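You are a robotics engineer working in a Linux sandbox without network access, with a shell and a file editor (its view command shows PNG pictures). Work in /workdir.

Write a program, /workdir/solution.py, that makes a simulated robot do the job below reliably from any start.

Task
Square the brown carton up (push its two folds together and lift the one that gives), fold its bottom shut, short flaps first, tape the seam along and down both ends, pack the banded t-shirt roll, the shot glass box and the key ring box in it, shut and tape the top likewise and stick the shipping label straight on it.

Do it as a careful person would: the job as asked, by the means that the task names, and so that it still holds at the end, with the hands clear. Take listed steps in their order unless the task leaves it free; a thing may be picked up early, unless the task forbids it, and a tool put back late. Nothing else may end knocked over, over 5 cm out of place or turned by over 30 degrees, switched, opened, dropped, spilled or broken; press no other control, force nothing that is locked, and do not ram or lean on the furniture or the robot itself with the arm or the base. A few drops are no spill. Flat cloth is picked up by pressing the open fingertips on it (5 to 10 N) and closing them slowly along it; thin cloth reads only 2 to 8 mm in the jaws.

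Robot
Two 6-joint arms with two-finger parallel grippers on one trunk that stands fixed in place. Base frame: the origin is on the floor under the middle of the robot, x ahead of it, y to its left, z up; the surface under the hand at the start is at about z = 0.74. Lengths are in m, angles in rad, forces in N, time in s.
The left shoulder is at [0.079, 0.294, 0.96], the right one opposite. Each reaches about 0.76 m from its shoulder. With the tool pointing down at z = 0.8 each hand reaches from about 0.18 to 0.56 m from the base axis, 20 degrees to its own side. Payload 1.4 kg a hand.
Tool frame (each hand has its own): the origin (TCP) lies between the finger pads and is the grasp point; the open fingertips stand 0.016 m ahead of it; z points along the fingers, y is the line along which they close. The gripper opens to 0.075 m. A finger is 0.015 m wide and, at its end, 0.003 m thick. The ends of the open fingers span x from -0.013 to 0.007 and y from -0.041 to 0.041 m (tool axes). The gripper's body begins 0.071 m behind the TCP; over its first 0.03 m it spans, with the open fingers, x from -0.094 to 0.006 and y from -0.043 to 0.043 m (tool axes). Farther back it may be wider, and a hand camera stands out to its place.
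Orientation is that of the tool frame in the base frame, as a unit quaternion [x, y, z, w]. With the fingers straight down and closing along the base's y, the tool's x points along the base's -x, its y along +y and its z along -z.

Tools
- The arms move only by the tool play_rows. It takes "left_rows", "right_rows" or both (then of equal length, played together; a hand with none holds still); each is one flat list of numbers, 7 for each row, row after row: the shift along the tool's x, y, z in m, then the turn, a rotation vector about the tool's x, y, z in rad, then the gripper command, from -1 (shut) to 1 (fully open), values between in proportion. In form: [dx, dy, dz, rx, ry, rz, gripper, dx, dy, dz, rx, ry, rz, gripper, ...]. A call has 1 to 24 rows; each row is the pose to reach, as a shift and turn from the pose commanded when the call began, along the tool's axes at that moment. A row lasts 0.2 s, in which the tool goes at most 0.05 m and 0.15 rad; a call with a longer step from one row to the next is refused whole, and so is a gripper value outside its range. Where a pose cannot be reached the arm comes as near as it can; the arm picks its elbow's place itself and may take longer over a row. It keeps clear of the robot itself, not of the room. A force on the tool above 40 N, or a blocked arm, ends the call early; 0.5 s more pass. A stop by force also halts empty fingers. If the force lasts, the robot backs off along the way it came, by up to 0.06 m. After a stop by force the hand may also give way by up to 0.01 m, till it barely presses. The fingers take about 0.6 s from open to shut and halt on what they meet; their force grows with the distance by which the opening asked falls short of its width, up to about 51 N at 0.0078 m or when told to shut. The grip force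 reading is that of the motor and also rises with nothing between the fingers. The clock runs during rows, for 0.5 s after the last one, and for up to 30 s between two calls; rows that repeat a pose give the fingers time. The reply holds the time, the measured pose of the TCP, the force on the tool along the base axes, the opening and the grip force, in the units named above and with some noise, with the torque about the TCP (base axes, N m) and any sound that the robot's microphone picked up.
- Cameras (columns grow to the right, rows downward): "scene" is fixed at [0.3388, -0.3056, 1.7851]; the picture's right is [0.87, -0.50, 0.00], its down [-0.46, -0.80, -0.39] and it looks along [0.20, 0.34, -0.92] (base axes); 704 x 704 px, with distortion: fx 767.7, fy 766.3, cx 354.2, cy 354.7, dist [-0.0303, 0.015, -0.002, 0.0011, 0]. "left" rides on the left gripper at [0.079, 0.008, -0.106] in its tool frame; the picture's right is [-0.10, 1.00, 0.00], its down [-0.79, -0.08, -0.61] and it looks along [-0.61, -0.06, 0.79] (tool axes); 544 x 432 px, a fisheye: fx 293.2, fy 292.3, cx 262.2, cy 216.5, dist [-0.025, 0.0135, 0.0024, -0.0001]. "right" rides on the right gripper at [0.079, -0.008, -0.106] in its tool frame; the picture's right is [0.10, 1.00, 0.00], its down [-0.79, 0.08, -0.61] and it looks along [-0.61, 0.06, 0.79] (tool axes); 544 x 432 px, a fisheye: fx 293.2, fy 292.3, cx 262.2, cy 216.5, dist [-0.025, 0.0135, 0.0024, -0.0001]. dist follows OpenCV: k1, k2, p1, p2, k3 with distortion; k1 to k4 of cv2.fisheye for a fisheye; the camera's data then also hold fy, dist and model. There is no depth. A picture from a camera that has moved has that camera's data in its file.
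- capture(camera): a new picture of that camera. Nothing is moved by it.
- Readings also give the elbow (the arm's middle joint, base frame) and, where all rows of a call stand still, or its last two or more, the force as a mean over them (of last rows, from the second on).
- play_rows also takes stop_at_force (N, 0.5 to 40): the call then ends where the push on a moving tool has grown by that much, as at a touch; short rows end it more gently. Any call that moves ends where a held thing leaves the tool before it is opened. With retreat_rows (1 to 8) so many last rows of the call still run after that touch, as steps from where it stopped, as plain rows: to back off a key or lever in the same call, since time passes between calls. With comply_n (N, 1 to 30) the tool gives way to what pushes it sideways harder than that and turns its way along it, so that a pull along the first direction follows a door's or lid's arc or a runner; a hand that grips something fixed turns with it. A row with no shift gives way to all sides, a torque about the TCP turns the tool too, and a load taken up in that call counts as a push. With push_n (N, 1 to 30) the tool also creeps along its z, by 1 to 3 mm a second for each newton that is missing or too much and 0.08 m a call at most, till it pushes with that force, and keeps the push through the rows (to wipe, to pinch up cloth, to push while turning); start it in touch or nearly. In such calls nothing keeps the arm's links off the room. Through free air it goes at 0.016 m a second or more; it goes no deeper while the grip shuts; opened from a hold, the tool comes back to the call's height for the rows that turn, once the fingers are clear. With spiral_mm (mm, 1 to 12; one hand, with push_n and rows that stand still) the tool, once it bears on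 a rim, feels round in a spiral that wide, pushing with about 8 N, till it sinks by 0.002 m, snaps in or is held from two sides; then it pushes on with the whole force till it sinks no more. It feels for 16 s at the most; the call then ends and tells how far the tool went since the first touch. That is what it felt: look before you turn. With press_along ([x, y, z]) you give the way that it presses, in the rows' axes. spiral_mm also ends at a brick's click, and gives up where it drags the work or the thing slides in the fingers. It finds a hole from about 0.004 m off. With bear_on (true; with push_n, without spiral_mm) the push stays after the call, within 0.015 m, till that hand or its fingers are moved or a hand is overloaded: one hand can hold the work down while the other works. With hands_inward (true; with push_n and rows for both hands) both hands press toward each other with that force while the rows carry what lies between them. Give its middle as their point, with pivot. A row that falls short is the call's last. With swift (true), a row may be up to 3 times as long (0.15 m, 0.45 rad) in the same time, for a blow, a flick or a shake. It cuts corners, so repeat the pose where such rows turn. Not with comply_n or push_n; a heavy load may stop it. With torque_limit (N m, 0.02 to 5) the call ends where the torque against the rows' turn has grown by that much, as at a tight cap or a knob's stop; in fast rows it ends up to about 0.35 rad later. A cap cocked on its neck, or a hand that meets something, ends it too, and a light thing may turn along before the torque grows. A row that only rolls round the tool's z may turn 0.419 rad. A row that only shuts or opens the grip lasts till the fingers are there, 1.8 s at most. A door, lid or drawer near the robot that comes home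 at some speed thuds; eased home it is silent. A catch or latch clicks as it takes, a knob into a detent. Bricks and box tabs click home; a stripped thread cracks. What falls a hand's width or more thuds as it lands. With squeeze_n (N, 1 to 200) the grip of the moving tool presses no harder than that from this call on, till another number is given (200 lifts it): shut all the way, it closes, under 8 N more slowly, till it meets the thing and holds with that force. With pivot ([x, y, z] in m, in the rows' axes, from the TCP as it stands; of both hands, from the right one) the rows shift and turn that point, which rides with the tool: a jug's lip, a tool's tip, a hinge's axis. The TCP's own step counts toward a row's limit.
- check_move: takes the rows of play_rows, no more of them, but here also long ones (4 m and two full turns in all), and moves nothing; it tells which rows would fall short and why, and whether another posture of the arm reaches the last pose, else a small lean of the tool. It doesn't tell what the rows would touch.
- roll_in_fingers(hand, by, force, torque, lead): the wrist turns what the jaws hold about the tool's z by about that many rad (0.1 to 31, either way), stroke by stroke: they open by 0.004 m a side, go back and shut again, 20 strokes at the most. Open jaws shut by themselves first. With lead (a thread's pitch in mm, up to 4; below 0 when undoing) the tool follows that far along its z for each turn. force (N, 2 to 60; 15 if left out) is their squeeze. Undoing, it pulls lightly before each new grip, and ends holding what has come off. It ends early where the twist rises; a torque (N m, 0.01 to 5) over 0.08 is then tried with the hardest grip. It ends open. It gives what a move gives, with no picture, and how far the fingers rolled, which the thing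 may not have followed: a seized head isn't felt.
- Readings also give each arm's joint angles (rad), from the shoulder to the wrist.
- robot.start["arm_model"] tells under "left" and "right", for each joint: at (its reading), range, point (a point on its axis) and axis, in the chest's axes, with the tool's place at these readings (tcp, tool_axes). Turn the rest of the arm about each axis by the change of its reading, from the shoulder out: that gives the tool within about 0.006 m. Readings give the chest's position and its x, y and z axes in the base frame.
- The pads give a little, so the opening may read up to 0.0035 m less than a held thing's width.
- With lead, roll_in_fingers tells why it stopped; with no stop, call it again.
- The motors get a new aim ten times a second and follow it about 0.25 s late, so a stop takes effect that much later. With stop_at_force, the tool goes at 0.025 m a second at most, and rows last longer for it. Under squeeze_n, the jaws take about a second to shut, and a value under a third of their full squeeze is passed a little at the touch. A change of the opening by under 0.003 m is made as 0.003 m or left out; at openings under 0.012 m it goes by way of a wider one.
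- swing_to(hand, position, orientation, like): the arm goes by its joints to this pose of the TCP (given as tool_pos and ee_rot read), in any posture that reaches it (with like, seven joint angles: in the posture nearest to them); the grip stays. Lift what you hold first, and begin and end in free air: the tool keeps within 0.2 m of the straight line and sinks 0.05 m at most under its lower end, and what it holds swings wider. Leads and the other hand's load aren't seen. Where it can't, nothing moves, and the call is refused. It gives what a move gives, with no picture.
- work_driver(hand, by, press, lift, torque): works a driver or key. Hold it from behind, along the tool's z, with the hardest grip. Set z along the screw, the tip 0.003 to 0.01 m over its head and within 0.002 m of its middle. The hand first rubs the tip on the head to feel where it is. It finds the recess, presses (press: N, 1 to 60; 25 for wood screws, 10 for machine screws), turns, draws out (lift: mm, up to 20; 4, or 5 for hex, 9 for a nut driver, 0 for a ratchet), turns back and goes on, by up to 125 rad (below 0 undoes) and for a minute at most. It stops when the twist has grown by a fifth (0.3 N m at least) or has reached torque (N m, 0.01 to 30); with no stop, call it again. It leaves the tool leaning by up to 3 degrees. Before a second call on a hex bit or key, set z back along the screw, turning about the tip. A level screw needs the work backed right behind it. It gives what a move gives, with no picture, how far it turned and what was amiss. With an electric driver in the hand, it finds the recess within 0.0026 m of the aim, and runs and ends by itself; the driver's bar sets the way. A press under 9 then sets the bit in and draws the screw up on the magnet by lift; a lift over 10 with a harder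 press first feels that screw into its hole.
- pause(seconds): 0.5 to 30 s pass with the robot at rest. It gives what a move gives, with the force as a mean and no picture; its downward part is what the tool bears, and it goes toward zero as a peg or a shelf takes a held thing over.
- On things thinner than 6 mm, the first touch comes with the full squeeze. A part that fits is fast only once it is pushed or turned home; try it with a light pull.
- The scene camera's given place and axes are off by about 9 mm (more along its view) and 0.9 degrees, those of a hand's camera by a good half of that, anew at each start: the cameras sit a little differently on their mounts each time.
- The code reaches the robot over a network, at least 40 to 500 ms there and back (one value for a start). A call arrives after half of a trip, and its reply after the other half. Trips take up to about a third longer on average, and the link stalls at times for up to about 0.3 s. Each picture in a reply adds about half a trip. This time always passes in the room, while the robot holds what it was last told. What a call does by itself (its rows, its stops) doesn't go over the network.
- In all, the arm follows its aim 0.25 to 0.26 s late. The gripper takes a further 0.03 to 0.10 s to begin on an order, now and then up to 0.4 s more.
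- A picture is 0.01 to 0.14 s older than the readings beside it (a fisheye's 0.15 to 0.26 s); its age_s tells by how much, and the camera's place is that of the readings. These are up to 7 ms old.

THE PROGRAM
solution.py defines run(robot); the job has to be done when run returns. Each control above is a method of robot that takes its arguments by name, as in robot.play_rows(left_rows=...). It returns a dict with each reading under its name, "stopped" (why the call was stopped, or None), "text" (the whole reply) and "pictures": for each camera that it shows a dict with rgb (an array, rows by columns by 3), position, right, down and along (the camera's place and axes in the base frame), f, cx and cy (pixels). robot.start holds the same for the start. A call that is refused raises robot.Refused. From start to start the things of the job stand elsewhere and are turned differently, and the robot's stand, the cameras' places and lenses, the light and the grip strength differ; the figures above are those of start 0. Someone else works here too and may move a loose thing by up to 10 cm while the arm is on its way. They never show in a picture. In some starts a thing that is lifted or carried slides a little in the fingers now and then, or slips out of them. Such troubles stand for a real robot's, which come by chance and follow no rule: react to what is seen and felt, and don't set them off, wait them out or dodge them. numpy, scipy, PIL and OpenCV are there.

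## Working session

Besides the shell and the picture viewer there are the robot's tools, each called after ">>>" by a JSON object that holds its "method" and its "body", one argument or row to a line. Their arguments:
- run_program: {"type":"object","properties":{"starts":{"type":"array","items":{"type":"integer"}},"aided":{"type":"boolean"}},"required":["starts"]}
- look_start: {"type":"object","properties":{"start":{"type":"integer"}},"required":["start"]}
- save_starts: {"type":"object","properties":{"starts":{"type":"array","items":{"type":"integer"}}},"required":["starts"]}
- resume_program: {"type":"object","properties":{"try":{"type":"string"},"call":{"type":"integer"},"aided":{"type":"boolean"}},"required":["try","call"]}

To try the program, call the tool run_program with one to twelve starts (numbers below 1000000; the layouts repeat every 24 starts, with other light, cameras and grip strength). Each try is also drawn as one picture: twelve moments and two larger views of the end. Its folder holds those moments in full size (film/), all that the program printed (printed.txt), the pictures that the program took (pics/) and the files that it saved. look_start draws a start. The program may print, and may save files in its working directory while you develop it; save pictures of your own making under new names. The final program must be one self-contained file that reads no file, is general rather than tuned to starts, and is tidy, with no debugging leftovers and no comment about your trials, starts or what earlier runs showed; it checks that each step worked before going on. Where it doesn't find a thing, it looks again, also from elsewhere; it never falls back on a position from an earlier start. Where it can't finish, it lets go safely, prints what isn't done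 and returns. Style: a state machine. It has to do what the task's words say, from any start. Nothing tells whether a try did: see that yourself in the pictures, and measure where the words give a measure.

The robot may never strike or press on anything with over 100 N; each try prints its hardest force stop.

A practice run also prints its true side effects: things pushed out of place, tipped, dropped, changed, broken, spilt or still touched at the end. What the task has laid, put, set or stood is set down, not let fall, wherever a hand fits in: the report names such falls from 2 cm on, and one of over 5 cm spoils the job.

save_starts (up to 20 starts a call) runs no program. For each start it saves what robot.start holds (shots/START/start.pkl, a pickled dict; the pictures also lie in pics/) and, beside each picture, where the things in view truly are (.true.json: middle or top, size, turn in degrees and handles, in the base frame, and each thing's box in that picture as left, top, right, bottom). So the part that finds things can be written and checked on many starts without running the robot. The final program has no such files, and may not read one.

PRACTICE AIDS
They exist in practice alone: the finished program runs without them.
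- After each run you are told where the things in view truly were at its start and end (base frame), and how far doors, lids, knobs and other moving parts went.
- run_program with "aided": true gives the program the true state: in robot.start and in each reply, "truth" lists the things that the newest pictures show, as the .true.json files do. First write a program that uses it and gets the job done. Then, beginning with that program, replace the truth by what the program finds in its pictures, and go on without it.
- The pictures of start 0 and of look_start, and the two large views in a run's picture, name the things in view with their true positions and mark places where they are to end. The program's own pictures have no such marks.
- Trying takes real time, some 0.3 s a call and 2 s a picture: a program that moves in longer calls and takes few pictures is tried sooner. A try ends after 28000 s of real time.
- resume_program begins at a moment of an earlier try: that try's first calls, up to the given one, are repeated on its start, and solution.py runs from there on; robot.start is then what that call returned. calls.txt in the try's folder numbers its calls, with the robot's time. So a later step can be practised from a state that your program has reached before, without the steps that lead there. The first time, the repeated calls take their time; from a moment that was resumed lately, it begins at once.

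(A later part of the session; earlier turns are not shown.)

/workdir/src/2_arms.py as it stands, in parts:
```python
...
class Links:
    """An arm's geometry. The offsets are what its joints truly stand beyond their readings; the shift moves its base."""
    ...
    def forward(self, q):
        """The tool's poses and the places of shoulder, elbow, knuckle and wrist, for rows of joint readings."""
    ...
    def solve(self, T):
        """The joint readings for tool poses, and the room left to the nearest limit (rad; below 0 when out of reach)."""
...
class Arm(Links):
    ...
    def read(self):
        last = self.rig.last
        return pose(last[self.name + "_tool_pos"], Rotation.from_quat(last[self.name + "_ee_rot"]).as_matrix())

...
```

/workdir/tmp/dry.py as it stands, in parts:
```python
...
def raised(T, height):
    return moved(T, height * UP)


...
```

```bash
cd /workdir; cat $(dev/last)/log.txt
```

```text
== shut_long #378 t=844
  #379 scene find_thing tape gun [0.532 0.252 0.769] yaw 79.0 (0.6s)
  #380 scene find_carton true: c [0.372 0.062 0.792] yaw 72.6 up 1.00 shear -0 flaps [86. 45. 87. -0.]
fold right 3 (np.float64(0.0), 20, 1)
  #389 scene find_carton true: c [ 0.421 -0.005  0.792] yaw 27.2 up 1.00 shear -0 flaps [86. 44. 87. -0.]
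fold right 3 (-0.093, 70, 1)
  #397 scene find_carton true: c [0.422 0.001 0.793] yaw 27.9 up 1.00 shear -0 flaps [86. 44. 87. 31.]
  check shut #403 c [0.423 0.    0.792] yaw 28.0 up 1.00 shear -0 flaps [90. 90. 90. 86.] 
  #407 scene find_carton true: c [0.423 0.    0.792] yaw 28.0 up 1.00 shear -0 flaps [90. 90. 90. 89.]
  #408 scene find_carton true: c [0.423 0.    0.792] yaw 28.0 up 1.00 shear -0 flaps [90. 90. 90. 89.]
== tape #408 t=913
  #410 left still_there tape gun 0.87 [3.8 1.3 0. ]
  #415 scene gun_grip true: roller off [ 13.394 -18.236  -2.551]
top -0.0015
   >> #419 heard: rip
  check wall #420 c [0.423 0.    0.792] yaw 28.0 up 1.00 shear -0 flaps [90. 90. 90. 89.] true roller [-122.    1.  -48.]
   >> #421 heard: rip
   >> #422 heard: rip
   >> #423 heard: rip
  check top #424 c [0.423 0.    0.792] yaw 28.0 up 1.00 shear -0 flaps [90. 90. 90. 90.] true roller [-68.  -1.  12.]
   >> #427 heard: rip, rip
   >> #428 heard: rip, rip
  check mid #429 c [0.422 0.    0.792] yaw 28.0 up 1.00 shear -0 flaps [90. 90. 90. 90.] true roller [56.  0. 12.]
   >> #432 heard: rip
   >> #436 heard: rip
far edge 0.235
   >> #441 heard: rip
   >> #443 heard: rip
  check down #444 c [0.422 0.    0.792] yaw 28.0 up 1.00 shear -0 flaps [90. 90. 90. 90.] true roller [122.  -3. -50.]
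   >> #445 heard: snap
sounds Counter({'rip': 12, 'snap': 1})
  #453 scene find_carton true: c [0.424 0.002 0.792] yaw 28.1 up 1.00 shear -0 flaps [90. 90. 90. 89.]
== return_gun #453 t=1004
  #455 scene find_thing tape gun [0.538 0.258 0.769] yaw 77.8 | off [-3.6  2.8  0. ] -0.2 (0.6s)
  #457 left still_there tape gun 0.89 [  0.4 -10.7   0.5]
  #458 scene still_there tape gun -1.0 None
  #460 scene find_thing tape gun [0.538 0.258 0.769] yaw 77.8 | off [-3.6  2.8  0. ] -0.2 (0.4s)
== label #469 t=1040
  #470 scene find_thing label [ 0.639 -0.198  0.815] yaw 4.0 | off [-1.9 -1.1  0. ] 0.0 (0.7s)
  #471 scene find_carton true: c [0.424 0.002 0.792] yaw 28.1 up 1.00 shear -0 flaps [90. 90. 90. 89.]
label 25 [10, -1]
  #477 scene label_error true: [0. 0. 0.] yaw 0.0
  check label #494 c [ 0.419 -0.003  0.792] yaw 28.5 up 1.00 shear -0 flaps [90. 90. 90. 90.] 
== END None #494 t=1100
```

```bash
cd /workdir
cp -r src tmp/src_bak2; dev/pic 81 3 1.5 415 453 477 478 494; grep -E "^#(41[0-6]|45[4-9]|46[0-9]) " runs/081*/moves.txt
```

```text
#411 tape 1600 l 4 at [541 296 770] F [1 0 2] q [ 0.09  1.06  0.    1.08  1.06  1.56 -1.68] gap 0.0602
#412 tape 1600 l 5 at [541 295 770] F [2 0 2] q [ 0.1   1.06  0.    1.08  1.06  1.56 -1.68] gap 0.0218
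#413 tape 1600 l 3 at [541 295 821] F [ 0  1 -8] q [ 0.1   0.99  0.    0.99  1.22  1.56 -1.68] gap 0.0218
#414 tape 1608 l 18 at [ 329   71 1077] F [-3  0 -5] q [ 0.37 -0.43  0.    2.56 -0.48  0.84  0.06] gap 0.0218
#416 tape 1610 l 5 at [ 291   -8 1064] F [-1  2 -5] q [ 0.76 -0.38  0.    2.49 -0.37  1.23 -0.09] gap 0.0218
#454 return_gun 1722 l 15 at [ 287  300 1005] F [ 1 -1  0] q [ 0.   -0.22  0.    1.93  1.2   1.56 -0.02] gap 0.0598
#456 return_gun 1722 l 13 at [536 253 823] F [-3  1  1] q [0.21 1.   0.   0.98 1.22 2.16 1.55] gap 0.0598
#459 return_gun 1722 l 13 at [ 289  299 1005] F [ 2 -1  0] q [ 0.   -0.22  0.    1.93  1.19  1.56 -0.01] gap 0.0598
#461 return_gun 1722 l 13 at [536 251 820] F [-3  2  1] q [0.22 1.01 0.   0.98 1.22 2.16 1.56] gap 0.0598
#462 return_gun 1722 l 4 at [548 282 770] F [-1 -1  1] q [0.15 1.08 0.   1.06 1.01 2.16 1.48] gap 0.0598
#463 return_gun 1722 l 5 at [548 283 769] F [ 1 -1  1] q [0.15 1.08 0.   1.06 1.01 2.16 1.48] gap 0.0218
#464 return_gun 1722 l 3 at [548 285 823] F [11 -2 -6] q [0.15 1.   0.   0.99 1.16 2.17 1.47] gap 0.0218
#465 return_gun 1722 l 14 at [654 330 812] F [-12  -1  -5] q [-0.05  1.14  0.    0.81  0.65  1.58  0.02] gap 0.0218
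#466 return_gun 1722 l 4 at [658 332 771] F [-14  -1  -2] q [-0.05  1.22  0.    0.82  0.56  1.58  0.02] gap 0.0218
#467 return_gun 1722 l 2 at [658 330 769] F [-5  1  2] q [-0.05  1.22  0.    0.83  0.55  1.58  0.03] gap 0.0218
#468 return_gun 1722 l 5 at [658 330 766] F [-1  0  1] q [-0.05  1.22  0.    0.84  0.53  1.58  0.03] gap 0.0598
#469 return_gun 1722 l 2 at [621 327 812] F [ 8  1 -3] q [-0.04  0.96  0.    1.17  0.47  1.58  0.03] gap 0.0598
```

View /workdir/tmp/a.png

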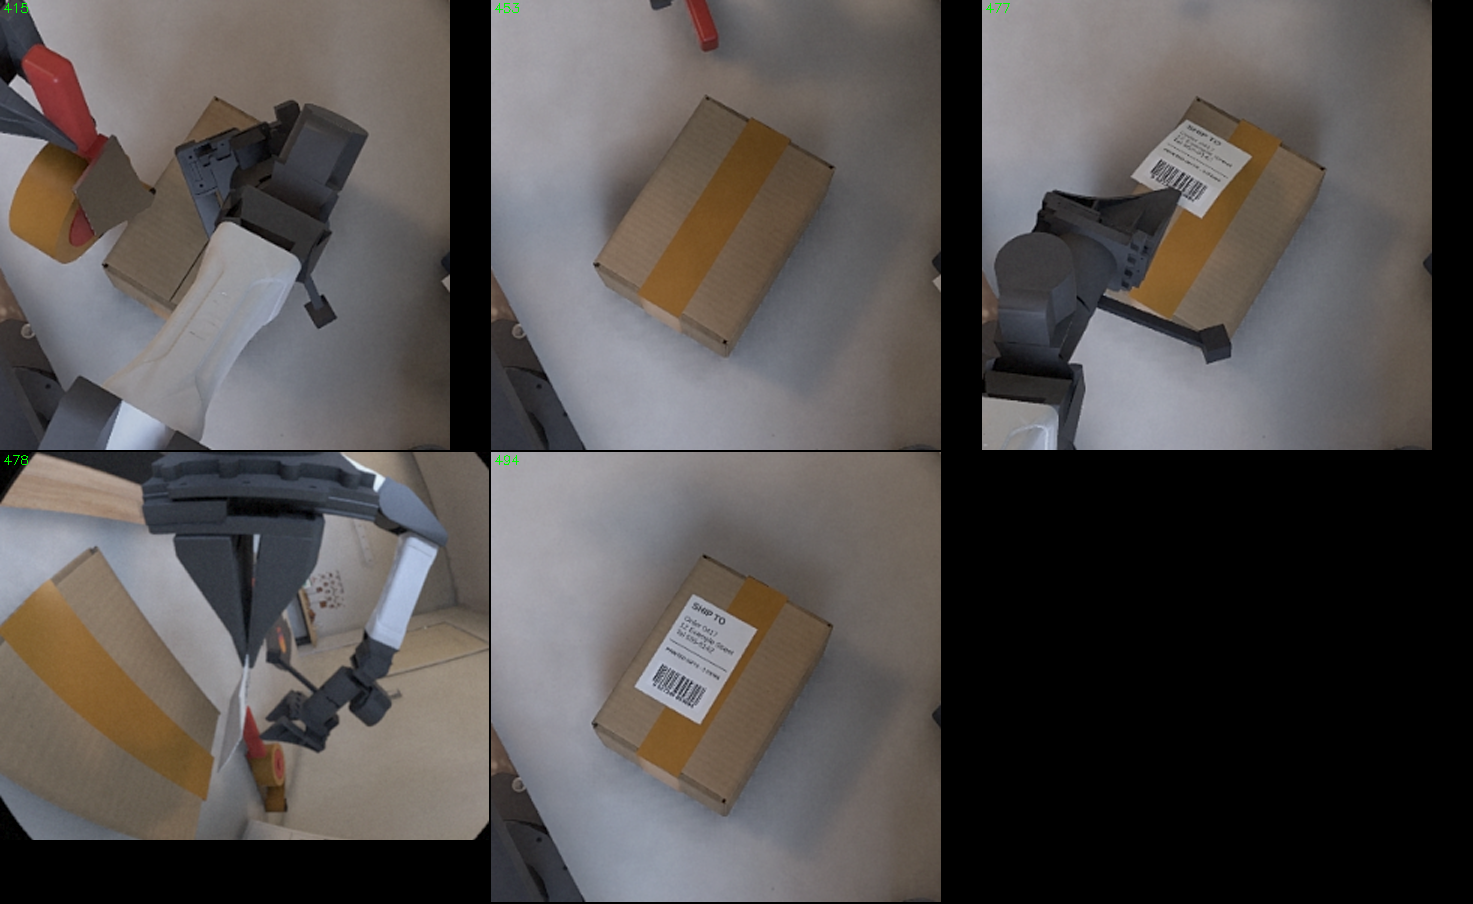

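View /workdir/runs/081_start14/film.png

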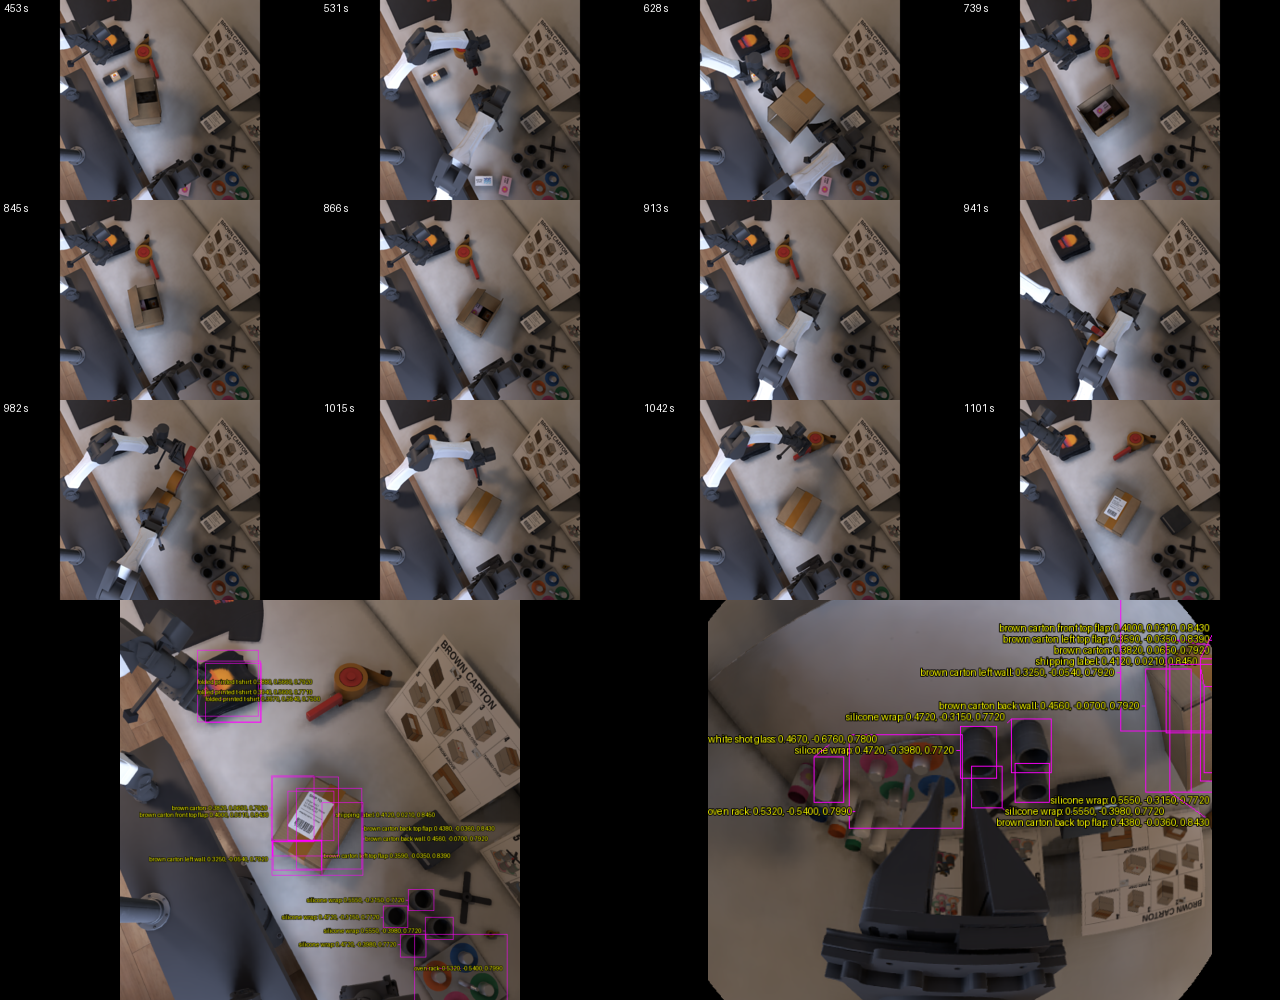

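```bash
cd /workdir; cat dev/dryrun dev/dryall; nproc; free -g | head -2
```

```text
#!/usr/bin/env python3
# dryrun start... : runs the dev build against a robot that goes where it is told
import sys,json,pickle,glob,time
src="".join(open(f).read() for f in sorted(glob.glob('/workdir/src/*.py')))+open('/workdir/dev/harness.py').read()
open('/workdir/tmp/dry.py','w').write(src)
exec(compile(src,'/workdir/tmp/dry.py','exec')); DRY=True; MAX_TROUBLES=0
for a in sys.argv[1:]:
    if '=' in a: exec(a)
QUIET=globals().get('QUIET',True)
def note(*a):
    if not QUIET or str(a[0]).startswith(('!!','**','== END','Trace',*globals().get('SHOW',()))): print('   ',*a)
HANDS=('left','right')
class Fake:
    Refused=KeyError
    def __init__(s,n):
        s.start=pickle.load(open(f'/workdir/shots/{n}/start.pkl','rb')); s.state=dict(s.start); s.truth=[]; s.t=0
        for c in ('left','right','scene'): s.truth+=json.load(open(f'/workdir/shots/{n}/pics/000_{c}.true.json'))['things']
        s.T={h:pose(s.start[h+'_tool_pos'],Rotation.from_quat(s.start[h+'_ee_rot']).as_matrix()) for h in HANDS}
    def play_rows(s,**kw):
        for h in HANDS:
            if h+'_rows' in kw:
                r=np.reshape(kw[h+'_rows'],(-1,7)); s.T[h]=T=s.T[h]@pose(r[-1,:3],Rotation.from_rotvec(r[-1,3:6]).as_matrix())
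                gap=(r[-1,6]+1)*0.0375
                if gap==0:
                    f=sys._getframe()
                    while f and f.f_code.co_name!='pick_up': f=f.f_back
                    gap=f.f_locals['width'] if f else s.state[h+'_finger_gap'] if getattr(JOB,h).held else 0.0025
                s.state={**s.state,h+'_tool_pos':T[:3,3],h+'_ee_rot':Rotation.from_matrix(T[:3,:3]).as_quat(),h+'_finger_gap':gap}
        s.t+=0.2*len(r)+0.7
        return {**s.state,'text':'heard: rip rip','stopped':None,'time':s.t}
    def capture(s,camera): return {**s.state,'pictures':s.start['pictures'],'truth':s.truth,'time':s.t}
def dry_check(rig,paths):
    n=len(next(iter(paths.values()))); P={h:np.array(paths.get(h,[h.goal]*n)) for h in rig.arms}
    B={h:h.balls(h.solve(P[h])[0],h.tool) for h in rig.arms}; L,R=B.values()
    D=(np.linalg.norm(L[0][:,:,None]-R[0][:,None],axis=-1)-L[1][:,None]-R[1]); d=D.min()
    if d<-0.004: note('!!ARMS',JOB.state,where(),round(d,3),[int(i) for i in np.unravel_index(D.argmin(),D.shape)])
    if JOB.carton is None: return
    for h in paths:
        for name,T in JOB.places.items():
            c=min((box_distance(B[h][0],b)-B[h][1]).min() for b in thing_boxes(name,T))
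            g=sys._getframe(); mine=set()
            while g:
                if g.f_code.co_name in('pick_up','set_down'): mine.add(g.f_locals['name'])
                g=g.f_back
            if c<0.0 and name not in mine and not (name==LABEL and JOB.state=='label'): note('!!HIT',JOB.state,where(),h.name,name,round(c,3))
        c=(Room([],JOB.clutter).distances(B[h][0])[...,0]-B[h][1]).min()
        if c<-0.002: note('!!CLUTTER',JOB.state,where(),h.name,round(c,3))
_p2=Rig.play
def _ideal(self,paths,pushes=None,**o):
    _p2(self,paths,pushes,**o)
    for a in paths:
        G=a.goal; f=sys._getframe()
        while f and f.f_code.co_name!='tape': f=f.f_back
        if f and 'along' not in f.f_locals: f=None
        if f and a.held and 's' in f.f_locals and f.f_locals['s']>0.118: G=raised(G,-0.006)
        if f and a.held and a.push@f.f_locals['along']>3.9 and 'wall' not in f.f_locals: G=moved(G,-0.011*f.f_locals['along'])
        if f and a.held and a.push[2]<-3.9 and 'top' not in f.f_locals: G=raised(G,0.0065)
        T=Links(a.side).forward(a.solve(G)[0])[0]
        self.robot._r.state=self.last={**self.last,a.name+'_tool_pos':T[:3,3],a.name+'_ee_rot':Rotation.from_matrix(T[:3,:3]).as_quat()}
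Rig.play=_ideal
def _cal(self):
    for arm in self.arms: self.rest(arm,55)
    for arm in self.arms:
        for T in Links(arm.side).forward(CALIBRATION_POSTURES)[0]: self.travel(arm,T,0.0,0.015)
        self.rest(arm,55)
    dice=np.random.default_rng(SEED); self.eyes.calibration=Calibration(np.concatenate([np.zeros(6),*[np.r_[np.zeros(6),ERR*np.clip(dice.normal(size=9),-1.6,1.6)] for _ in 'lr']]))
    for arm in self.arms: arm.adopt(self.eyes.calibration.links[arm.side])
    return 'survey'
Job.calibrate=_cal; ERR=globals().get('ERR',1.0); USE_TRUTH={"flat","carton","thing","gun","label"}
def find_carton(view,guess,*a): return guess
_ft=find_thing
def find_thing(view,name,was=None,*a):
    if was is not None: return was
    T=MAPS[SEED][1][name] if SEED in MAPS else _ft(view,name)
    if T is None: T=_real['find_thing'](view,name)
    return level(0.56,0.31,GUN_HEIGHT,0) if T is None and name==GUN else T
def gun_grip(view,tool,grip): return grip
MAPS=pickle.load(open('/workdir/tmp/maps.pkl','rb'))
def clutter_map(views,boxes):
    cells=grid(*[c+MAP_CELL*np.arange(n) for c,n in zip(MAP_CORNER,MAP_SHAPE)]); o=OFFSET
    x,y=(cells-o).T
    bad=((x>0.445)&(y<-0.29))|((y>0.48)&(x>0.28)&(x<0.52))|((x>0.735)&(y<0.25))
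    if SEED in MAPS: bad=(MAPS[SEED][0].ravel()==0)&(cells[:,0]>0.22)&~((cells[:,0]<0.425+o[0])&(cells[:,1]<-0.25))
    return cv2.distanceTransform((~bad).reshape(MAP_SHAPE).astype(np.uint8),cv2.DIST_L2,5)*MAP_CELL
for a in sys.argv[1:]:
    if '=' in a: continue
    SEED=int(a); f=Fake(int(a)); w=np.array([t['centre'][:2] for t in f.truth if t['name']=='silicone wrap'] or [[0.472,-0.315]])
    OFFSET=np.array([w[:,0].min()-0.472,w[:,1].max()+0.315]); t0=time.time(); print('start',a,OFFSET)
    try: run(f)
    except Exception: pass
    print('    cpu %.0f'%(time.time()-t0))
#!/bin/bash
cd /workdir; A=("$@"); H=$(( (${#A[@]}+1)/2 ))
timeout 570 dev/dryrun $X ${A[@]:0:$H} > tmp/o1.txt & sleep 1; timeout 570 dev/dryrun $X ${A[@]:$H} > tmp/o2.txt; wait
cat tmp/o1.txt tmp/o2.txt | grep -v "cpu \|== END None" | cut -c1-150 | awk '{k=$1 $2 $3 $4; if($1=="start"){delete seen} if(!(k in seen))print; seen[k]=1}'
2
               total        used        free      shared  buff/cache   available
Mem:               3           0           3           0           0           3
```

```bash
cd /workdir; python3 - <<'E'
p='dev/dryrun'; s=open(p).read()
s=s.replace("        T=Links(a.side).forward(a.solve(G)[0])[0]\n","        if JOB.state=='prise' and a.name=='right' and G[2,3]>0.79: G=raised(G,-0.01)\n        T=Links(a.side).forward(a.solve(G)[0])[0]\n")
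open(p,'w').write(s)
E
(dev/dryrun $(seq 0 23) > tmp/dry_all.txt 2>&1 &) ; dev/build MAX_TROUBLES=3
```

```text
(no output)
```

>>> {"method": "run_program", "body": {
  "starts": [0,1,2,4,6,8],
  "aided": true
}}

```text
start 0: the program crashed; ended at 510 s after 258 calls; force stops 0; side effects: tape gun is still touched; picture: runs/082_start0/film.png
truly, at the start (base frame, m): banded t-shirt roll middle [0.368, 0.309, 0.76], turned 27.0 degrees; brown carton inside top [0.519, 0.143, 0.818], turned -118.0 degrees; shot glass box middle [0.532, -0.226, 0.762], turned -144.0 degrees; key ring box middle [0.298, -0.115, 0.753], turned 166.0 degrees; shipping label middle [0.698, -0.099, 0.815], turned -119.0 degrees; brown carton front bottom flap middle [0.48, 0.164, 0.742], turned to 0.0 degrees (shut 90.0, open 0.0); brown carton left bottom flap middle [0.498, 0.189, 0.748], turned to 0.0 degrees (shut 90.0, open 0.0); silicone wrap middle [0.472, -0.398, 0.772], turned -90.0 degrees; brown carton back bottom flap middle [0.41, 0.031, 0.751], turned to 0.0 degrees (shut 90.0, open 0.0); silicone wrap middle [0.472, -0.315, 0.772], turned -90.0 degrees; brown carton right bottom flap middle [0.4, 0.003, 0.744], turned to -0.0 degrees (shut 90.0, open 0.0); brown carton left wall middle [0.573, 0.149, 0.748], turned to 2.0 degrees (shut 90.0, open 0.0); brown carton back wall middle [0.489, -0.01, 0.751], turned to 178.0 degrees (shut 90.0, open 0.0); silicone wrap middle [0.555, -0.398, 0.772], turned -90.0 degrees; oven rack middle [0.532, -0.54, 0.799], turned -90.0 degrees; white shot glass middle [0.467, -0.676, 0.78], turned -90.0 degrees
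truly, at the end (base frame, m): brown carton middle [0.384, 0.059, 0.866], turned -152.0 degrees; banded t-shirt roll middle [0.304, 0.32, 0.76], turned 0.0 degrees; brown carton inside top [0.42, -0.009, 0.911], turned -152.0 degrees; shot glass box middle [0.284, -0.283, 0.762], turned 150.0 degrees; key ring box middle [0.285, -0.379, 0.753], turned 150.0 degrees; shipping label middle [0.698, -0.099, 0.815], turned -119.0 degrees; red tape gun middle [0.231, -0.093, 1.08], turned 47.0 degrees; brown carton right bottom flap middle [0.36, -0.042, 0.915], turned to 87.2 degrees (shut 90.0, open 0.0); brown carton front bottom flap middle [0.398, 0.032, 0.941], turned to 51.7 degrees (shut 90.0, open 0.0); brown carton right wall middle [0.326, -0.06, 0.866], turned to 89.7 degrees (shut 90.0, open 0.0); brown carton back bottom flap middle [0.442, -0.051, 0.941], turned to 51.1 degrees (shut 90.0, open 0.0); silicone wrap middle [0.472, -0.315, 0.772], turned -90.0 degrees; brown carton back wall middle [0.456, -0.077, 0.866], turned to 90.3 degrees (shut 90.0, open 0.0); silicone wrap middle [0.472, -0.398, 0.772], turned -90.0 degrees; brown carton right top flap middle [0.326, -0.06, 0.782], turned to -0.0 degrees (shut 90.0, open 0.0); brown carton left bottom flap middle [0.481, 0.023, 0.915], turned to 87.2 degrees (shut 90.0, open 0.0)
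truly, parts that move: brown carton front bottom flap turns from 90 (shut) to 0 (open) degrees: 0 at the start, -6.2 to 90.3 on the way, 51.7 at the end; brown carton left bottom flap turns from 90 (shut) to 0 (open) degrees: 0 at the start, 0 to 96.2 on the way, 87.2 at the end; brown carton back bottom flap turns from 90 (shut) to 0 (open) degrees: 0 at the start, -6.8 to 89.7 on the way, 51.1 at the end; brown carton right bottom flap turns from 90 (shut) to 0 (open) degrees: -0 at the start, -0.6 to 94 on the way, 87.2 at the end; brown carton left wall turns from 90 (shut) to 0 (open) degrees: 2 at the start, 2 to 135 on the way, 89.7 at the end; brown carton back wall turns from 90 (shut) to 0 (open) degrees: 178 at the start, 45 to 178 on the way, 90.3 at the end; brown carton right wall turns from 90 (shut) to 0 (open) degrees: 2 at the start, 2 to 135 on the way, 89.7 at the end; brown carton right top flap turns from 90 (shut) to 0 (open) degrees: -0 at the start, -0 to -0 on the way, -0 at the end
stand_up: the flap is not in the jaws
tape: a pose was out of reach
Traceback (most recent call last):
  File "solution.py", line 1950, in run
    try: JOB.run()
         ~~~~~~~^^
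  File "solution.py", line 1195, in run
    self.step()
    ~~~~~~~~~^^
  File "solution.py", line 1936, in _step_dbg
    try: _step(self)
         ~~~~~^^^^^^
  File "solution.py", line 1209, in step
    self.state = getattr(self, self.state)()
                 ~~~~~~~~~~~~~~~~~~~~~~~~~^^
  File "solution.py", line 1567, in shut_long
    self.find(GUN)
    ~~~~~~~~~^^^^^
  File "solution.py", line 1007, in find
    was = self.places[name]
          ~~~~~~~~~~~^^^^^^
KeyError: 'tape gun'

start 1: the program crashed; ended at 528 s after 265 calls; force stops 0; side effects: tape gun is still touched; picture: runs/082_start1/film.png
truly, at the start (base frame, m): banded t-shirt roll middle [0.426, 0.372, 0.76], turned 81.0 degrees; brown carton inside top [0.511, 0.166, 0.818], turned -107.0 degrees; shot glass box middle [0.591, -0.168, 0.762], turned -99.0 degrees; key ring box middle [0.406, -0.133, 0.753], turned -25.0 degrees; shipping label middle [0.681, -0.152, 0.815], turned -90.0 degrees; white shot glass middle [0.467, -0.626, 0.78], turned -90.0 degrees; silicone wrap middle [0.472, -0.348, 0.772], turned -90.0 degrees; oven rack middle [0.532, -0.49, 0.799], turned -90.0 degrees; brown carton left bottom flap middle [0.481, 0.207, 0.748], turned to 0.0 degrees (shut 90.0, open 0.0); silicone wrap middle [0.555, -0.348, 0.772], turned -90.0 degrees; brown carton front bottom flap middle [0.468, 0.179, 0.742], turned to 0.0 degrees (shut 90.0, open 0.0); silicone wrap middle [0.472, -0.265, 0.772], turned -90.0 degrees; brown carton back bottom flap middle [0.424, 0.036, 0.751], turned to 0.0 degrees (shut 90.0, open 0.0); white shot glass middle [0.613, -0.626, 0.78], turned -90.0 degrees; silicone wrap middle [0.555, -0.265, 0.772], turned -90.0 degrees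; brown carton left wall middle [0.562, 0.182, 0.748], turned to 2.0 degrees (shut 90.0, open 0.0)
truly, at the end (base frame, m): brown carton middle [0.377, 0.059, 0.866], turned -151.0 degrees; banded t-shirt roll middle [0.302, 0.32, 0.76], turned 0.0 degrees; brown carton inside top [0.414, -0.008, 0.911], turned -151.0 degrees; shot glass box middle [0.279, -0.319, 0.762], turned 0.0 degrees; key ring box middle [0.262, -0.418, 0.753], turned 60.0 degrees; shipping label middle [0.681, -0.152, 0.815], turned -90.0 degrees; red tape gun middle [0.229, -0.093, 1.08], turned 51.0 degrees; brown carton right bottom flap middle [0.354, -0.042, 0.915], turned to 87.3 degrees (shut 90.0, open 0.0); brown carton front bottom flap middle [0.392, 0.033, 0.941], turned to 51.8 degrees (shut 90.0, open 0.0); brown carton back bottom flap middle [0.436, -0.05, 0.941], turned to 50.5 degrees (shut 90.0, open 0.0); brown carton right wall middle [0.32, -0.06, 0.866], turned to 89.6 degrees (shut 90.0, open 0.0); silicone wrap middle [0.472, -0.265, 0.772], turned -90.0 degrees; silicone wrap middle [0.472, -0.348, 0.772], turned -90.0 degrees; brown carton back wall middle [0.451, -0.076, 0.866], turned to 90.4 degrees (shut 90.0, open 0.0); brown carton right top flap middle [0.32, -0.06, 0.782], turned to 0.0 degrees (shut 90.0, open 0.0); brown carton left bottom flap middle [0.474, 0.025, 0.915], turned to 87.4 degrees (shut 90.0, open 0.0)
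truly, parts that move: brown carton left bottom flap turns from 90 (shut) to 0 (open) degrees: 0 at the start, 0 to 93.2 on the way, 87.4 at the end; brown carton front bottom flap turns from 90 (shut) to 0 (open) degrees: 0 at the start, -3.5 to 90.3 on the way, 51.8 at the end; brown carton back bottom flap turns from 90 (shut) to 0 (open) degrees: 0 at the start, -5.4 to 88.4 on the way, 50.5 at the end; brown carton left wall turns from 90 (shut) to 0 (open) degrees: 2 at the start, 2 to 135 on the way, 89.6 at the end; brown carton right bottom flap turns from 90 (shut) to 0 (open) degrees: -0 at the start, -0.3 to 94.3 on the way, 87.3 at the end; brown carton right wall turns from 90 (shut) to 0 (open) degrees: 2 at the start, 2 to 135 on the way, 89.6 at the end; brown carton back wall turns from 90 (shut) to 0 (open) degrees: 178 at the start, 45 to 178 on the way, 90.4 at the end; brown carton right top flap turns from 90 (shut) to 0 (open) degrees: -0 at the start, -0 to -0 on the way, 0 at the end
square_up: the carton has not stayed square
tape: a pose was out of reach
Traceback (most recent call last):
  File "solution.py", line 1950, in run
    try: JOB.run()
         ~~~~~~~^^
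  File "solution.py", line 1195, in run
    self.step()
    ~~~~~~~~~^^
  File "solution.py", line 1936, in _step_dbg
    try: _step(self)
         ~~~~~^^^^^^
  File "solution.py", line 1209, in step
    self.state = getattr(self, self.state)()
                 ~~~~~~~~~~~~~~~~~~~~~~~~~^^
  File "solution.py", line 1567, in shut_long
    self.find(GUN)
    ~~~~~~~~~^^^^^
  File "solution.py", line 1007, in find
    was = self.places[name]
          ~~~~~~~~~~~^^^^^^
KeyError: 'tape gun'

start 2: the program ran to its end; ended at 595 s after 312 calls; force stops 0; side effects: carton back bottom is still touched; carton front bottom is still touched; picture: runs/082_start2/film.png
truly, at the start (base frame, m): banded t-shirt roll middle [0.31, 0.284, 0.76], turned -67.0 degrees; brown carton inside top [0.416, 0.046, 0.818], turned -74.0 degrees; shot glass box middle [0.509, -0.247, 0.762], turned 134.0 degrees; key ring box middle [0.267, -0.152, 0.753], turned 75.0 degrees; shipping label middle [0.649, -0.244, 0.815], turned -104.0 degrees; brown carton left bottom flap middle [0.369, 0.064, 0.748], turned to 0.0 degrees (shut 90.0, open 0.0); silicone wrap middle [0.422, -0.448, 0.772], turned -90.0 degrees; brown carton front bottom flap middle [0.374, 0.034, 0.742], turned to 0.0 degrees (shut 90.0, open 0.0); brown carton left wall middle [0.45, 0.088, 0.748], turned to 2.0 degrees (shut 90.0, open 0.0); oven rack middle [0.482, -0.59, 0.799], turned -90.0 degrees; white shot glass middle [0.417, -0.726, 0.78], turned -90.0 degrees; silicone wrap middle [0.422, -0.365, 0.772], turned -90.0 degrees; silicone wrap middle [0.505, -0.448, 0.772], turned -90.0 degrees; brown carton left top flap middle [0.532, 0.112, 0.748], turned to 0.0 degrees (shut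 90.0, open 0.0); brown carton front top flap middle [0.544, 0.084, 0.742], turned to 0.0 degrees (shut 90.0, open 0.0); silicone wrap middle [0.505, -0.365, 0.772], turned -90.0 degrees
truly, at the end (base frame, m): brown carton middle [0.366, 0.081, 0.866], turned -150.0 degrees; banded t-shirt roll middle [0.304, 0.318, 0.76], turned -1.0 degrees; shot glass box middle [0.282, -0.321, 0.762], turned 120.0 degrees; key ring box middle [0.302, -0.438, 0.753], turned -59.0 degrees; shipping label middle [0.649, -0.244, 0.815], turned -104.0 degrees; brown carton back bottom flap middle [0.426, -0.023, 0.935], turned to 61.2 degrees (shut 90.0, open 0.0); brown carton left bottom flap middle [0.464, 0.049, 0.914], turned to 88.7 degrees (shut 90.0, open 0.0); brown carton front bottom flap middle [0.385, 0.05, 0.928], turned to 72.5 degrees (shut 90.0, open 0.0); brown carton back wall middle [0.442, -0.053, 0.866], turned to 90.6 degrees (shut 90.0, open 0.0); brown carton right bottom flap middle [0.345, -0.021, 0.914], turned to 88.4 degrees (shut 90.0, open 0.0); brown carton left wall middle [0.497, 0.068, 0.866], turned to 89.4 degrees (shut 90.0, open 0.0); brown carton right wall middle [0.312, -0.04, 0.866], turned to 89.4 degrees (shut 90.0, open 0.0); brown carton back top flap middle [0.444, -0.055, 0.778], turned to -3.6 degrees (shut 90.0, open 0.0); brown carton left top flap middle [0.497, 0.068, 0.781], turned to 0.0 degrees (shut 90.0, open 0.0); brown carton front top flap middle [0.368, 0.077, 0.777], turned to 6.2 degrees (shut 90.0, open 0.0); brown carton right top flap middle [0.312, -0.04, 0.781], turned to -0.0 degrees (shut 90.0, open 0.0)
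truly, parts that move: brown carton left bottom flap turns from 90 (shut) to 0 (open) degrees: 0 at the start, 0 to 98.6 on the way, 88.7 at the end; brown carton front bottom flap turns from 90 (shut) to 0 (open) degrees: 0 at the start, -6.6 to 90.3 on the way, 72.5 at the end; brown carton left wall turns from 90 (shut) to 0 (open) degrees: 2 at the start, 2 to 135 on the way, 89.4 at the end; brown carton left top flap turns from 90 (shut) to 0 (open) degrees: 0 at the start, 0 to 0 on the way, 0 at the end; brown carton front top flap turns from 90 (shut) to 0 (open) degrees: 0 at the start, -0.1 to 6.2 on the way, 6.2 at the end; brown carton back bottom flap turns from 90 (shut) to 0 (open) degrees: 0 at the start, -13.8 to 90 on the way, 61.2 at the end; brown carton right bottom flap turns from 90 (shut) to 0 (open) degrees: -0 at the start, -0.3 to 91.6 on the way, 88.4 at the end; brown carton back wall turns from 90 (shut) to 0 (open) degrees: 178 at the start, 45 to 178 on the way, 90.6 at the end
tape: a pose was out of reach
shut_long: a long flap is not down
shut_long: a long flap is not down

start 4: the program ran to its end; ended at 1089 s after 492 calls; force stops 0; side effects: none; picture: runs/082_start4/film.png
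truly, at the start (base frame, m): brown carton middle [0.483, 0.122, 0.742], turned -61.0 degrees; banded t-shirt roll middle [0.435, 0.366, 0.76], turned 175.0 degrees; brown carton inside top [0.444, 0.1, 0.818], turned -61.0 degrees; shot glass box middle [0.583, -0.215, 0.762], turned -84.0 degrees; key ring box middle [0.385, -0.162, 0.753], turned 72.0 degrees; shipping label middle [0.712, -0.179, 0.815], turned -84.0 degrees; brown carton left bottom flap middle [0.394, 0.106, 0.748], turned to 0.0 degrees (shut 90.0, open 0.0); brown carton front bottom flap middle [0.406, 0.078, 0.742], turned to 0.0 degrees (shut 90.0, open 0.0); brown carton left wall middle [0.468, 0.148, 0.748], turned to 2.0 degrees (shut 90.0, open 0.0); silicone wrap middle [0.472, -0.398, 0.772], turned -90.0 degrees; silicone wrap middle [0.472, -0.315, 0.772], turned -90.0 degrees; brown carton left top flap middle [0.542, 0.19, 0.748], turned to 0.0 degrees (shut 90.0, open 0.0); brown carton back bottom flap middle [0.479, -0.053, 0.751], turned to 0.0 degrees (shut 90.0, open 0.0); silicone wrap middle [0.555, -0.398, 0.772], turned -90.0 degrees; white shot glass middle [0.467, -0.676, 0.78], turned -90.0 degrees; brown carton front top flap middle [0.561, 0.165, 0.742], turned to 0.0 degrees (shut 90.0, open 0.0)
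truly, at the end (base frame, m): brown carton middle [0.373, 0.057, 0.792], turned 30.0 degrees; shipping label middle [0.406, 0.011, 0.845], turned -61.0 degrees; silicone wrap middle [0.472, -0.398, 0.772], turned -90.0 degrees; folded printed t-shirt middle [0.388, 0.566, 0.792], turned -90.0 degrees; silicone wrap middle [0.472, -0.315, 0.772], turned -90.0 degrees; folded printed t-shirt middle [0.394, 0.56, 0.771], turned -89.0 degrees; folded printed t-shirt middle [0.397, 0.565, 0.75], turned -91.0 degrees; silicone wrap middle [0.555, -0.398, 0.772], turned -90.0 degrees; silicone wrap middle [0.555, -0.315, 0.772], turned -90.0 degrees; brown carton left top flap middle [0.352, -0.043, 0.839], turned to 89.9 degrees (shut 90.0, open 0.0); brown carton left wall middle [0.319, -0.062, 0.792], turned to 89.5 degrees (shut 90.0, open 0.0); oven rack middle [0.532, -0.54, 0.799], turned -90.0 degrees; brown carton back top flap middle [0.431, -0.042, 0.843], turned to 90.1 degrees (shut 90.0, open 0.0); white shot glass middle [0.467, -0.676, 0.78], turned -90.0 degrees; brown carton front top flap middle [0.392, 0.024, 0.843], turned to 90.2 degrees (shut 90.0, open 0.0); brown carton back wall middle [0.45, -0.076, 0.792], turned to 90.5 degrees (shut 90.0, open 0.0)
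truly, parts that move: brown carton left bottom flap turns from 90 (shut) to 0 (open) degrees: 0 at the start, 0 to 103.7 on the way, 89.7 at the end; brown carton front bottom flap turns from 90 (shut) to 0 (open) degrees: 0 at the start, -4.9 to 90.3 on the way, 90 at the end; brown carton left wall turns from 90 (shut) to 0 (open) degrees: 2 at the start, 2 to 135 on the way, 89.5 at the end; brown carton left top flap turns from 90 (shut) to 0 (open) degrees: 0 at the start, -0.3 to 94.4 on the way, 89.9 at the end; brown carton back bottom flap turns from 90 (shut) to 0 (open) degrees: 0 at the start, -19.8 to 90.3 on the way, 90 at the end; brown carton front top flap turns from 90 (shut) to 0 (open) degrees: 0 at the start, -1.1 to 90.3 on the way, 90.2 at the end; brown carton right bottom flap turns from 90 (shut) to 0 (open) degrees: -0 at the start, -0.5 to 92.2 on the way, 89.7 at the end; brown carton back wall turns from 90 (shut) to 0 (open) degrees: 178 at the start, 45 to 178 on the way, 90.5 at the end

start 6: the program ran to its end; ended at 614 s after 323 calls; force stops 0; side effects: carton back bottom is still touched; carton front bottom is still touched; picture: runs/082_start6/film.png
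truly, at the start (base frame, m): brown carton middle [0.447, 0.187, 0.742], turned -12.0 degrees; banded t-shirt roll middle [0.422, 0.402, 0.76], turned -89.0 degrees; brown carton inside top [0.438, 0.143, 0.818], turned -12.0 degrees; shot glass box middle [0.529, -0.164, 0.762], turned 93.0 degrees; key ring box middle [0.233, -0.015, 0.753], turned -16.0 degrees; shipping label middle [0.644, -0.137, 0.815], turned -82.0 degrees; brown carton left wall middle [0.418, 0.193, 0.748], turned to 2.0 degrees (shut 90.0, open 0.0); brown carton left top flap middle [0.436, 0.276, 0.748], turned to 0.0 degrees (shut 90.0, open 0.0); brown carton left bottom flap middle [0.4, 0.111, 0.748], turned to 0.0 degrees (shut 90.0, open 0.0); silicone wrap middle [0.422, -0.348, 0.772], turned -90.0 degrees; brown carton front top flap middle [0.466, 0.274, 0.742], turned to 0.0 degrees (shut 90.0, open 0.0); brown carton front bottom flap middle [0.428, 0.1, 0.742], turned to 0.0 degrees (shut 90.0, open 0.0); silicone wrap middle [0.422, -0.265, 0.772], turned -90.0 degrees; oven rack middle [0.482, -0.49, 0.799], turned -90.0 degrees; white shot glass middle [0.417, -0.626, 0.78], turned -90.0 degrees; silicone wrap middle [0.505, -0.348, 0.772], turned -90.0 degrees
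truly, at the end (base frame, m): brown carton middle [0.374, 0.073, 0.866], turned -150.0 degrees; banded t-shirt roll middle [0.285, 0.318, 0.76], turned 60.0 degrees; shot glass box middle [0.301, -0.283, 0.762], turned -30.0 degrees; shipping label middle [0.644, -0.137, 0.815], turned -82.0 degrees; brown carton back bottom flap middle [0.433, -0.033, 0.938], turned to 56.9 degrees (shut 90.0, open 0.0); brown carton left bottom flap middle [0.471, 0.041, 0.914], turned to 88.6 degrees (shut 90.0, open 0.0); brown carton front bottom flap middle [0.392, 0.042, 0.931], turned to 68.9 degrees (shut 90.0, open 0.0); brown carton back wall middle [0.45, -0.061, 0.866], turned to 90.7 degrees (shut 90.0, open 0.0); brown carton right bottom flap middle [0.352, -0.029, 0.914], turned to 88.1 degrees (shut 90.0, open 0.0); brown carton left wall middle [0.504, 0.059, 0.866], turned to 89.3 degrees (shut 90.0, open 0.0); brown carton right wall middle [0.319, -0.048, 0.866], turned to 89.3 degrees (shut 90.0, open 0.0); brown carton back top flap middle [0.45, -0.063, 0.778], turned to -2.9 degrees (shut 90.0, open 0.0); brown carton left top flap middle [0.504, 0.059, 0.781], turned to 0.2 degrees (shut 90.0, open 0.0); brown carton front top flap middle [0.375, 0.07, 0.778], turned to 4.9 degrees (shut 90.0, open 0.0); label feeder middle [0.67, -0.134, 0.777], turned -82.0 degrees; red tape gun middle [0.5, 0.334, 0.769], turned 78.0 degrees
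truly, parts that move: brown carton left wall turns from 90 (shut) to 0 (open) degrees: 2 at the start, 2 to 135 on the way, 89.3 at the end; brown carton left top flap turns from 90 (shut) to 0 (open) degrees: 0 at the start, 0 to 0.4 on the way, 0.2 at the end; brown carton left bottom flap turns from 90 (shut) to 0 (open) degrees: 0 at the start, 0 to 96.4 on the way, 88.6 at the end; brown carton front top flap turns from 90 (shut) to 0 (open) degrees: 0 at the start, -0.6 to 6.6 on the way, 4.9 at the end; brown carton front bottom flap turns from 90 (shut) to 0 (open) degrees: 0 at the start, -7.7 to 90.3 on the way, 68.9 at the end; brown carton back bottom flap turns from 90 (shut) to 0 (open) degrees: 0 at the start, -7.3 to 90.3 on the way, 56.9 at the end; brown carton right bottom flap turns from 90 (shut) to 0 (open) degrees: -0 at the start, -0.9 to 91.2 on the way, 88.1 at the end; brown carton back wall turns from 90 (shut) to 0 (open) degrees: 178 at the start, 45 to 178 on the way, 90.7 at the end
tape: a pose was out of reach
shut_long: a long flap is not down
shut_long: a long flap is not down

start 8: the program ran to its end; ended at 552 s after 278 calls; force stops 0; side effects: none; picture: runs/082_start8/film.png
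truly, at the start (base frame, m): banded t-shirt roll middle [0.333, 0.333, 0.76], turned 118.0 degrees; brown carton inside top [0.398, 0.109, 0.818], turned -97.0 degrees; shot glass box middle [0.49, -0.223, 0.762], turned 16.0 degrees; key ring box middle [0.326, -0.229, 0.753], turned -64.0 degrees; shipping label middle [0.598, -0.227, 0.815], turned -83.0 degrees; brown carton left bottom flap middle [0.362, 0.144, 0.748], turned to 0.0 degrees (shut 90.0, open 0.0); brown carton front bottom flap middle [0.354, 0.115, 0.742], turned to 0.0 degrees (shut 90.0, open 0.0); brown carton left wall middle [0.446, 0.134, 0.748], turned to 2.0 degrees (shut 90.0, open 0.0); silicone wrap middle [0.422, -0.398, 0.772], turned -90.0 degrees; brown carton back bottom flap middle [0.336, -0.034, 0.751], turned to 0.0 degrees (shut 90.0, open 0.0); silicone wrap middle [0.422, -0.315, 0.772], turned -90.0 degrees; brown carton right bottom flap middle [0.336, -0.065, 0.744], turned to -0.0 degrees (shut 90.0, open 0.0); brown carton back wall middle [0.424, -0.045, 0.751], turned to 178.0 degrees (shut 90.0, open 0.0); brown carton left top flap middle [0.53, 0.123, 0.748], turned to 0.0 degrees (shut 90.0, open 0.0); silicone wrap middle [0.505, -0.398, 0.772], turned -90.0 degrees; brown carton front top flap middle [0.531, 0.093, 0.742], turned to 0.0 degrees (shut 90.0, open 0.0)
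truly, at the end (base frame, m): brown carton middle [0.677, 0.203, 0.866], turned 174.0 degrees; banded t-shirt roll middle [0.324, 0.355, 0.76], turned 122.0 degrees; brown carton inside top [0.67, 0.127, 0.911], turned 174.0 degrees; shot glass box middle [0.282, -0.32, 0.762], turned -59.0 degrees; key ring box middle [0.301, -0.438, 0.753], turned -180.0 degrees; shipping label middle [0.598, -0.227, 0.815], turned -83.0 degrees; red tape gun middle [0.523, 0.36, 0.769], turned 80.0 degrees; brown carton right wall middle [0.562, 0.137, 0.866], turned to 89.3 degrees (shut 90.0, open 0.0); brown carton right bottom flap middle [0.6, 0.133, 0.913], turned to 89.6 degrees (shut 90.0, open 0.0); brown carton right top flap middle [0.563, 0.137, 0.782], turned to 0.5 degrees (shut 90.0, open 0.0); brown carton front bottom flap middle [0.673, 0.165, 0.918], turned to 88.9 degrees (shut 90.0, open 0.0); brown carton front top flap middle [0.677, 0.203, 0.778], turned to 0.4 degrees (shut 90.0, open 0.0); brown carton back bottom flap middle [0.664, 0.088, 0.918], turned to 88.4 degrees (shut 90.0, open 0.0); brown carton left bottom flap middle [0.737, 0.12, 0.913], turned to 89.6 degrees (shut 90.0, open 0.0); brown carton back wall middle [0.66, 0.05, 0.866], turned to 90.7 degrees (shut 90.0, open 0.0); brown carton back top flap middle [0.66, 0.051, 0.778], turned to 1.0 degrees (shut 90.0, open 0.0)
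truly, parts that move: brown carton left bottom flap turns from 90 (shut) to 0 (open) degrees: 0 at the start, 0 to 100.5 on the way, 89.6 at the end; brown carton front bottom flap turns from 90 (shut) to 0 (open) degrees: 0 at the start, -6.6 to 90.3 on the way, 88.9 at the end; brown carton left wall turns from 90 (shut) to 0 (open) degrees: 2 at the start, 2 to 135 on the way, 89.3 at the end; brown carton back bottom flap turns from 90 (shut) to 0 (open) degrees: 0 at the start, -14.4 to 88.8 on the way, 88.4 at the end; brown carton right bottom flap turns from 90 (shut) to 0 (open) degrees: -0 at the start, -0.3 to 93.5 on the way, 89.6 at the end; brown carton back wall turns from 90 (shut) to 0 (open) degrees: 178 at the start, 45 to 178 on the way, 90.7 at the end; brown carton left top flap turns from 90 (shut) to 0 (open) degrees: 0 at the start, 0 to 1.8 on the way, 1.8 at the end; brown carton front top flap turns from 90 (shut) to 0 (open) degrees: 0 at the start, -0.2 to 2 on the way, 0.4 at the end
turn_over: the left hand cannot reach
turn_over: the left hand cannot reach
turn_over: the left hand cannot reach
```

```bash
cd /workdir; for d in runs/082_*; do echo $d; grep -E "TROUBLE|END|!!|Trace|Error|>> .*(leant|stop|left the)" $d/log.txt | cut -c1-220; done; cat tmp/dry_all.txt | grep -v "cpu \|== END None" | cut -c1-150 | awk '{k=$1 $2 $3 $4; if($1=="start"){delete seen} if(!(k in seen))print; seen[k]=1}'
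```

```text
runs/082_start0
** TROUBLE stand_up #99 the flap is not in the jaws ['stand_up:1422']
** TROUBLE tape #251 a pose was out of reach ['tape:1614', 'move:397', 'go:484']
Traceback (most recent call last):
KeyError: 'tape gun'
runs/082_start1
** TROUBLE square_up #128 the carton has not stayed square ['square_up:1398']
** TROUBLE tape #258 a pose was out of reach ['tape:1614', 'move:397', 'go:484']
Traceback (most recent call last):
KeyError: 'tape gun'
runs/082_start2
** TROUBLE tape #244 a pose was out of reach ['tape:1614', 'move:397', 'go:484']
** TROUBLE shut_long #269 a long flap is not down ['shut_long:1594']
** TROUBLE shut_long #290 a long flap is not down ['shut_long:1594']
** TROUBLE shut_long #311 a long flap is not down ['shut_long:1594']
== END shut_long #312 t=595
runs/082_start4
== END None #492 t=1088
runs/082_start6
** TROUBLE tape #254 a pose was out of reach ['tape:1614', 'move:397', 'go:484']
** TROUBLE shut_long #280 a long flap is not down ['shut_long:1594']
** TROUBLE shut_long #301 a long flap is not down ['shut_long:1594']
** TROUBLE shut_long #322 a long flap is not down ['shut_long:1594']
== END shut_long #323 t=613
runs/082_start8
** TROUBLE turn_over #262 the left hand cannot reach ['turn_over:1673', 'travel:957', 'travel:418']
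** TROUBLE turn_over #268 the left hand cannot reach ['turn_over:1673', 'travel:957', 'travel:418']
** TROUBLE turn_over #273 the left hand cannot reach ['turn_over:1673', 'travel:957', 'travel:418']
** TROUBLE turn_over #277 the left hand cannot reach ['turn_over:1673', 'travel:957', 'travel:418']
== END turn_over #278 t=551
```

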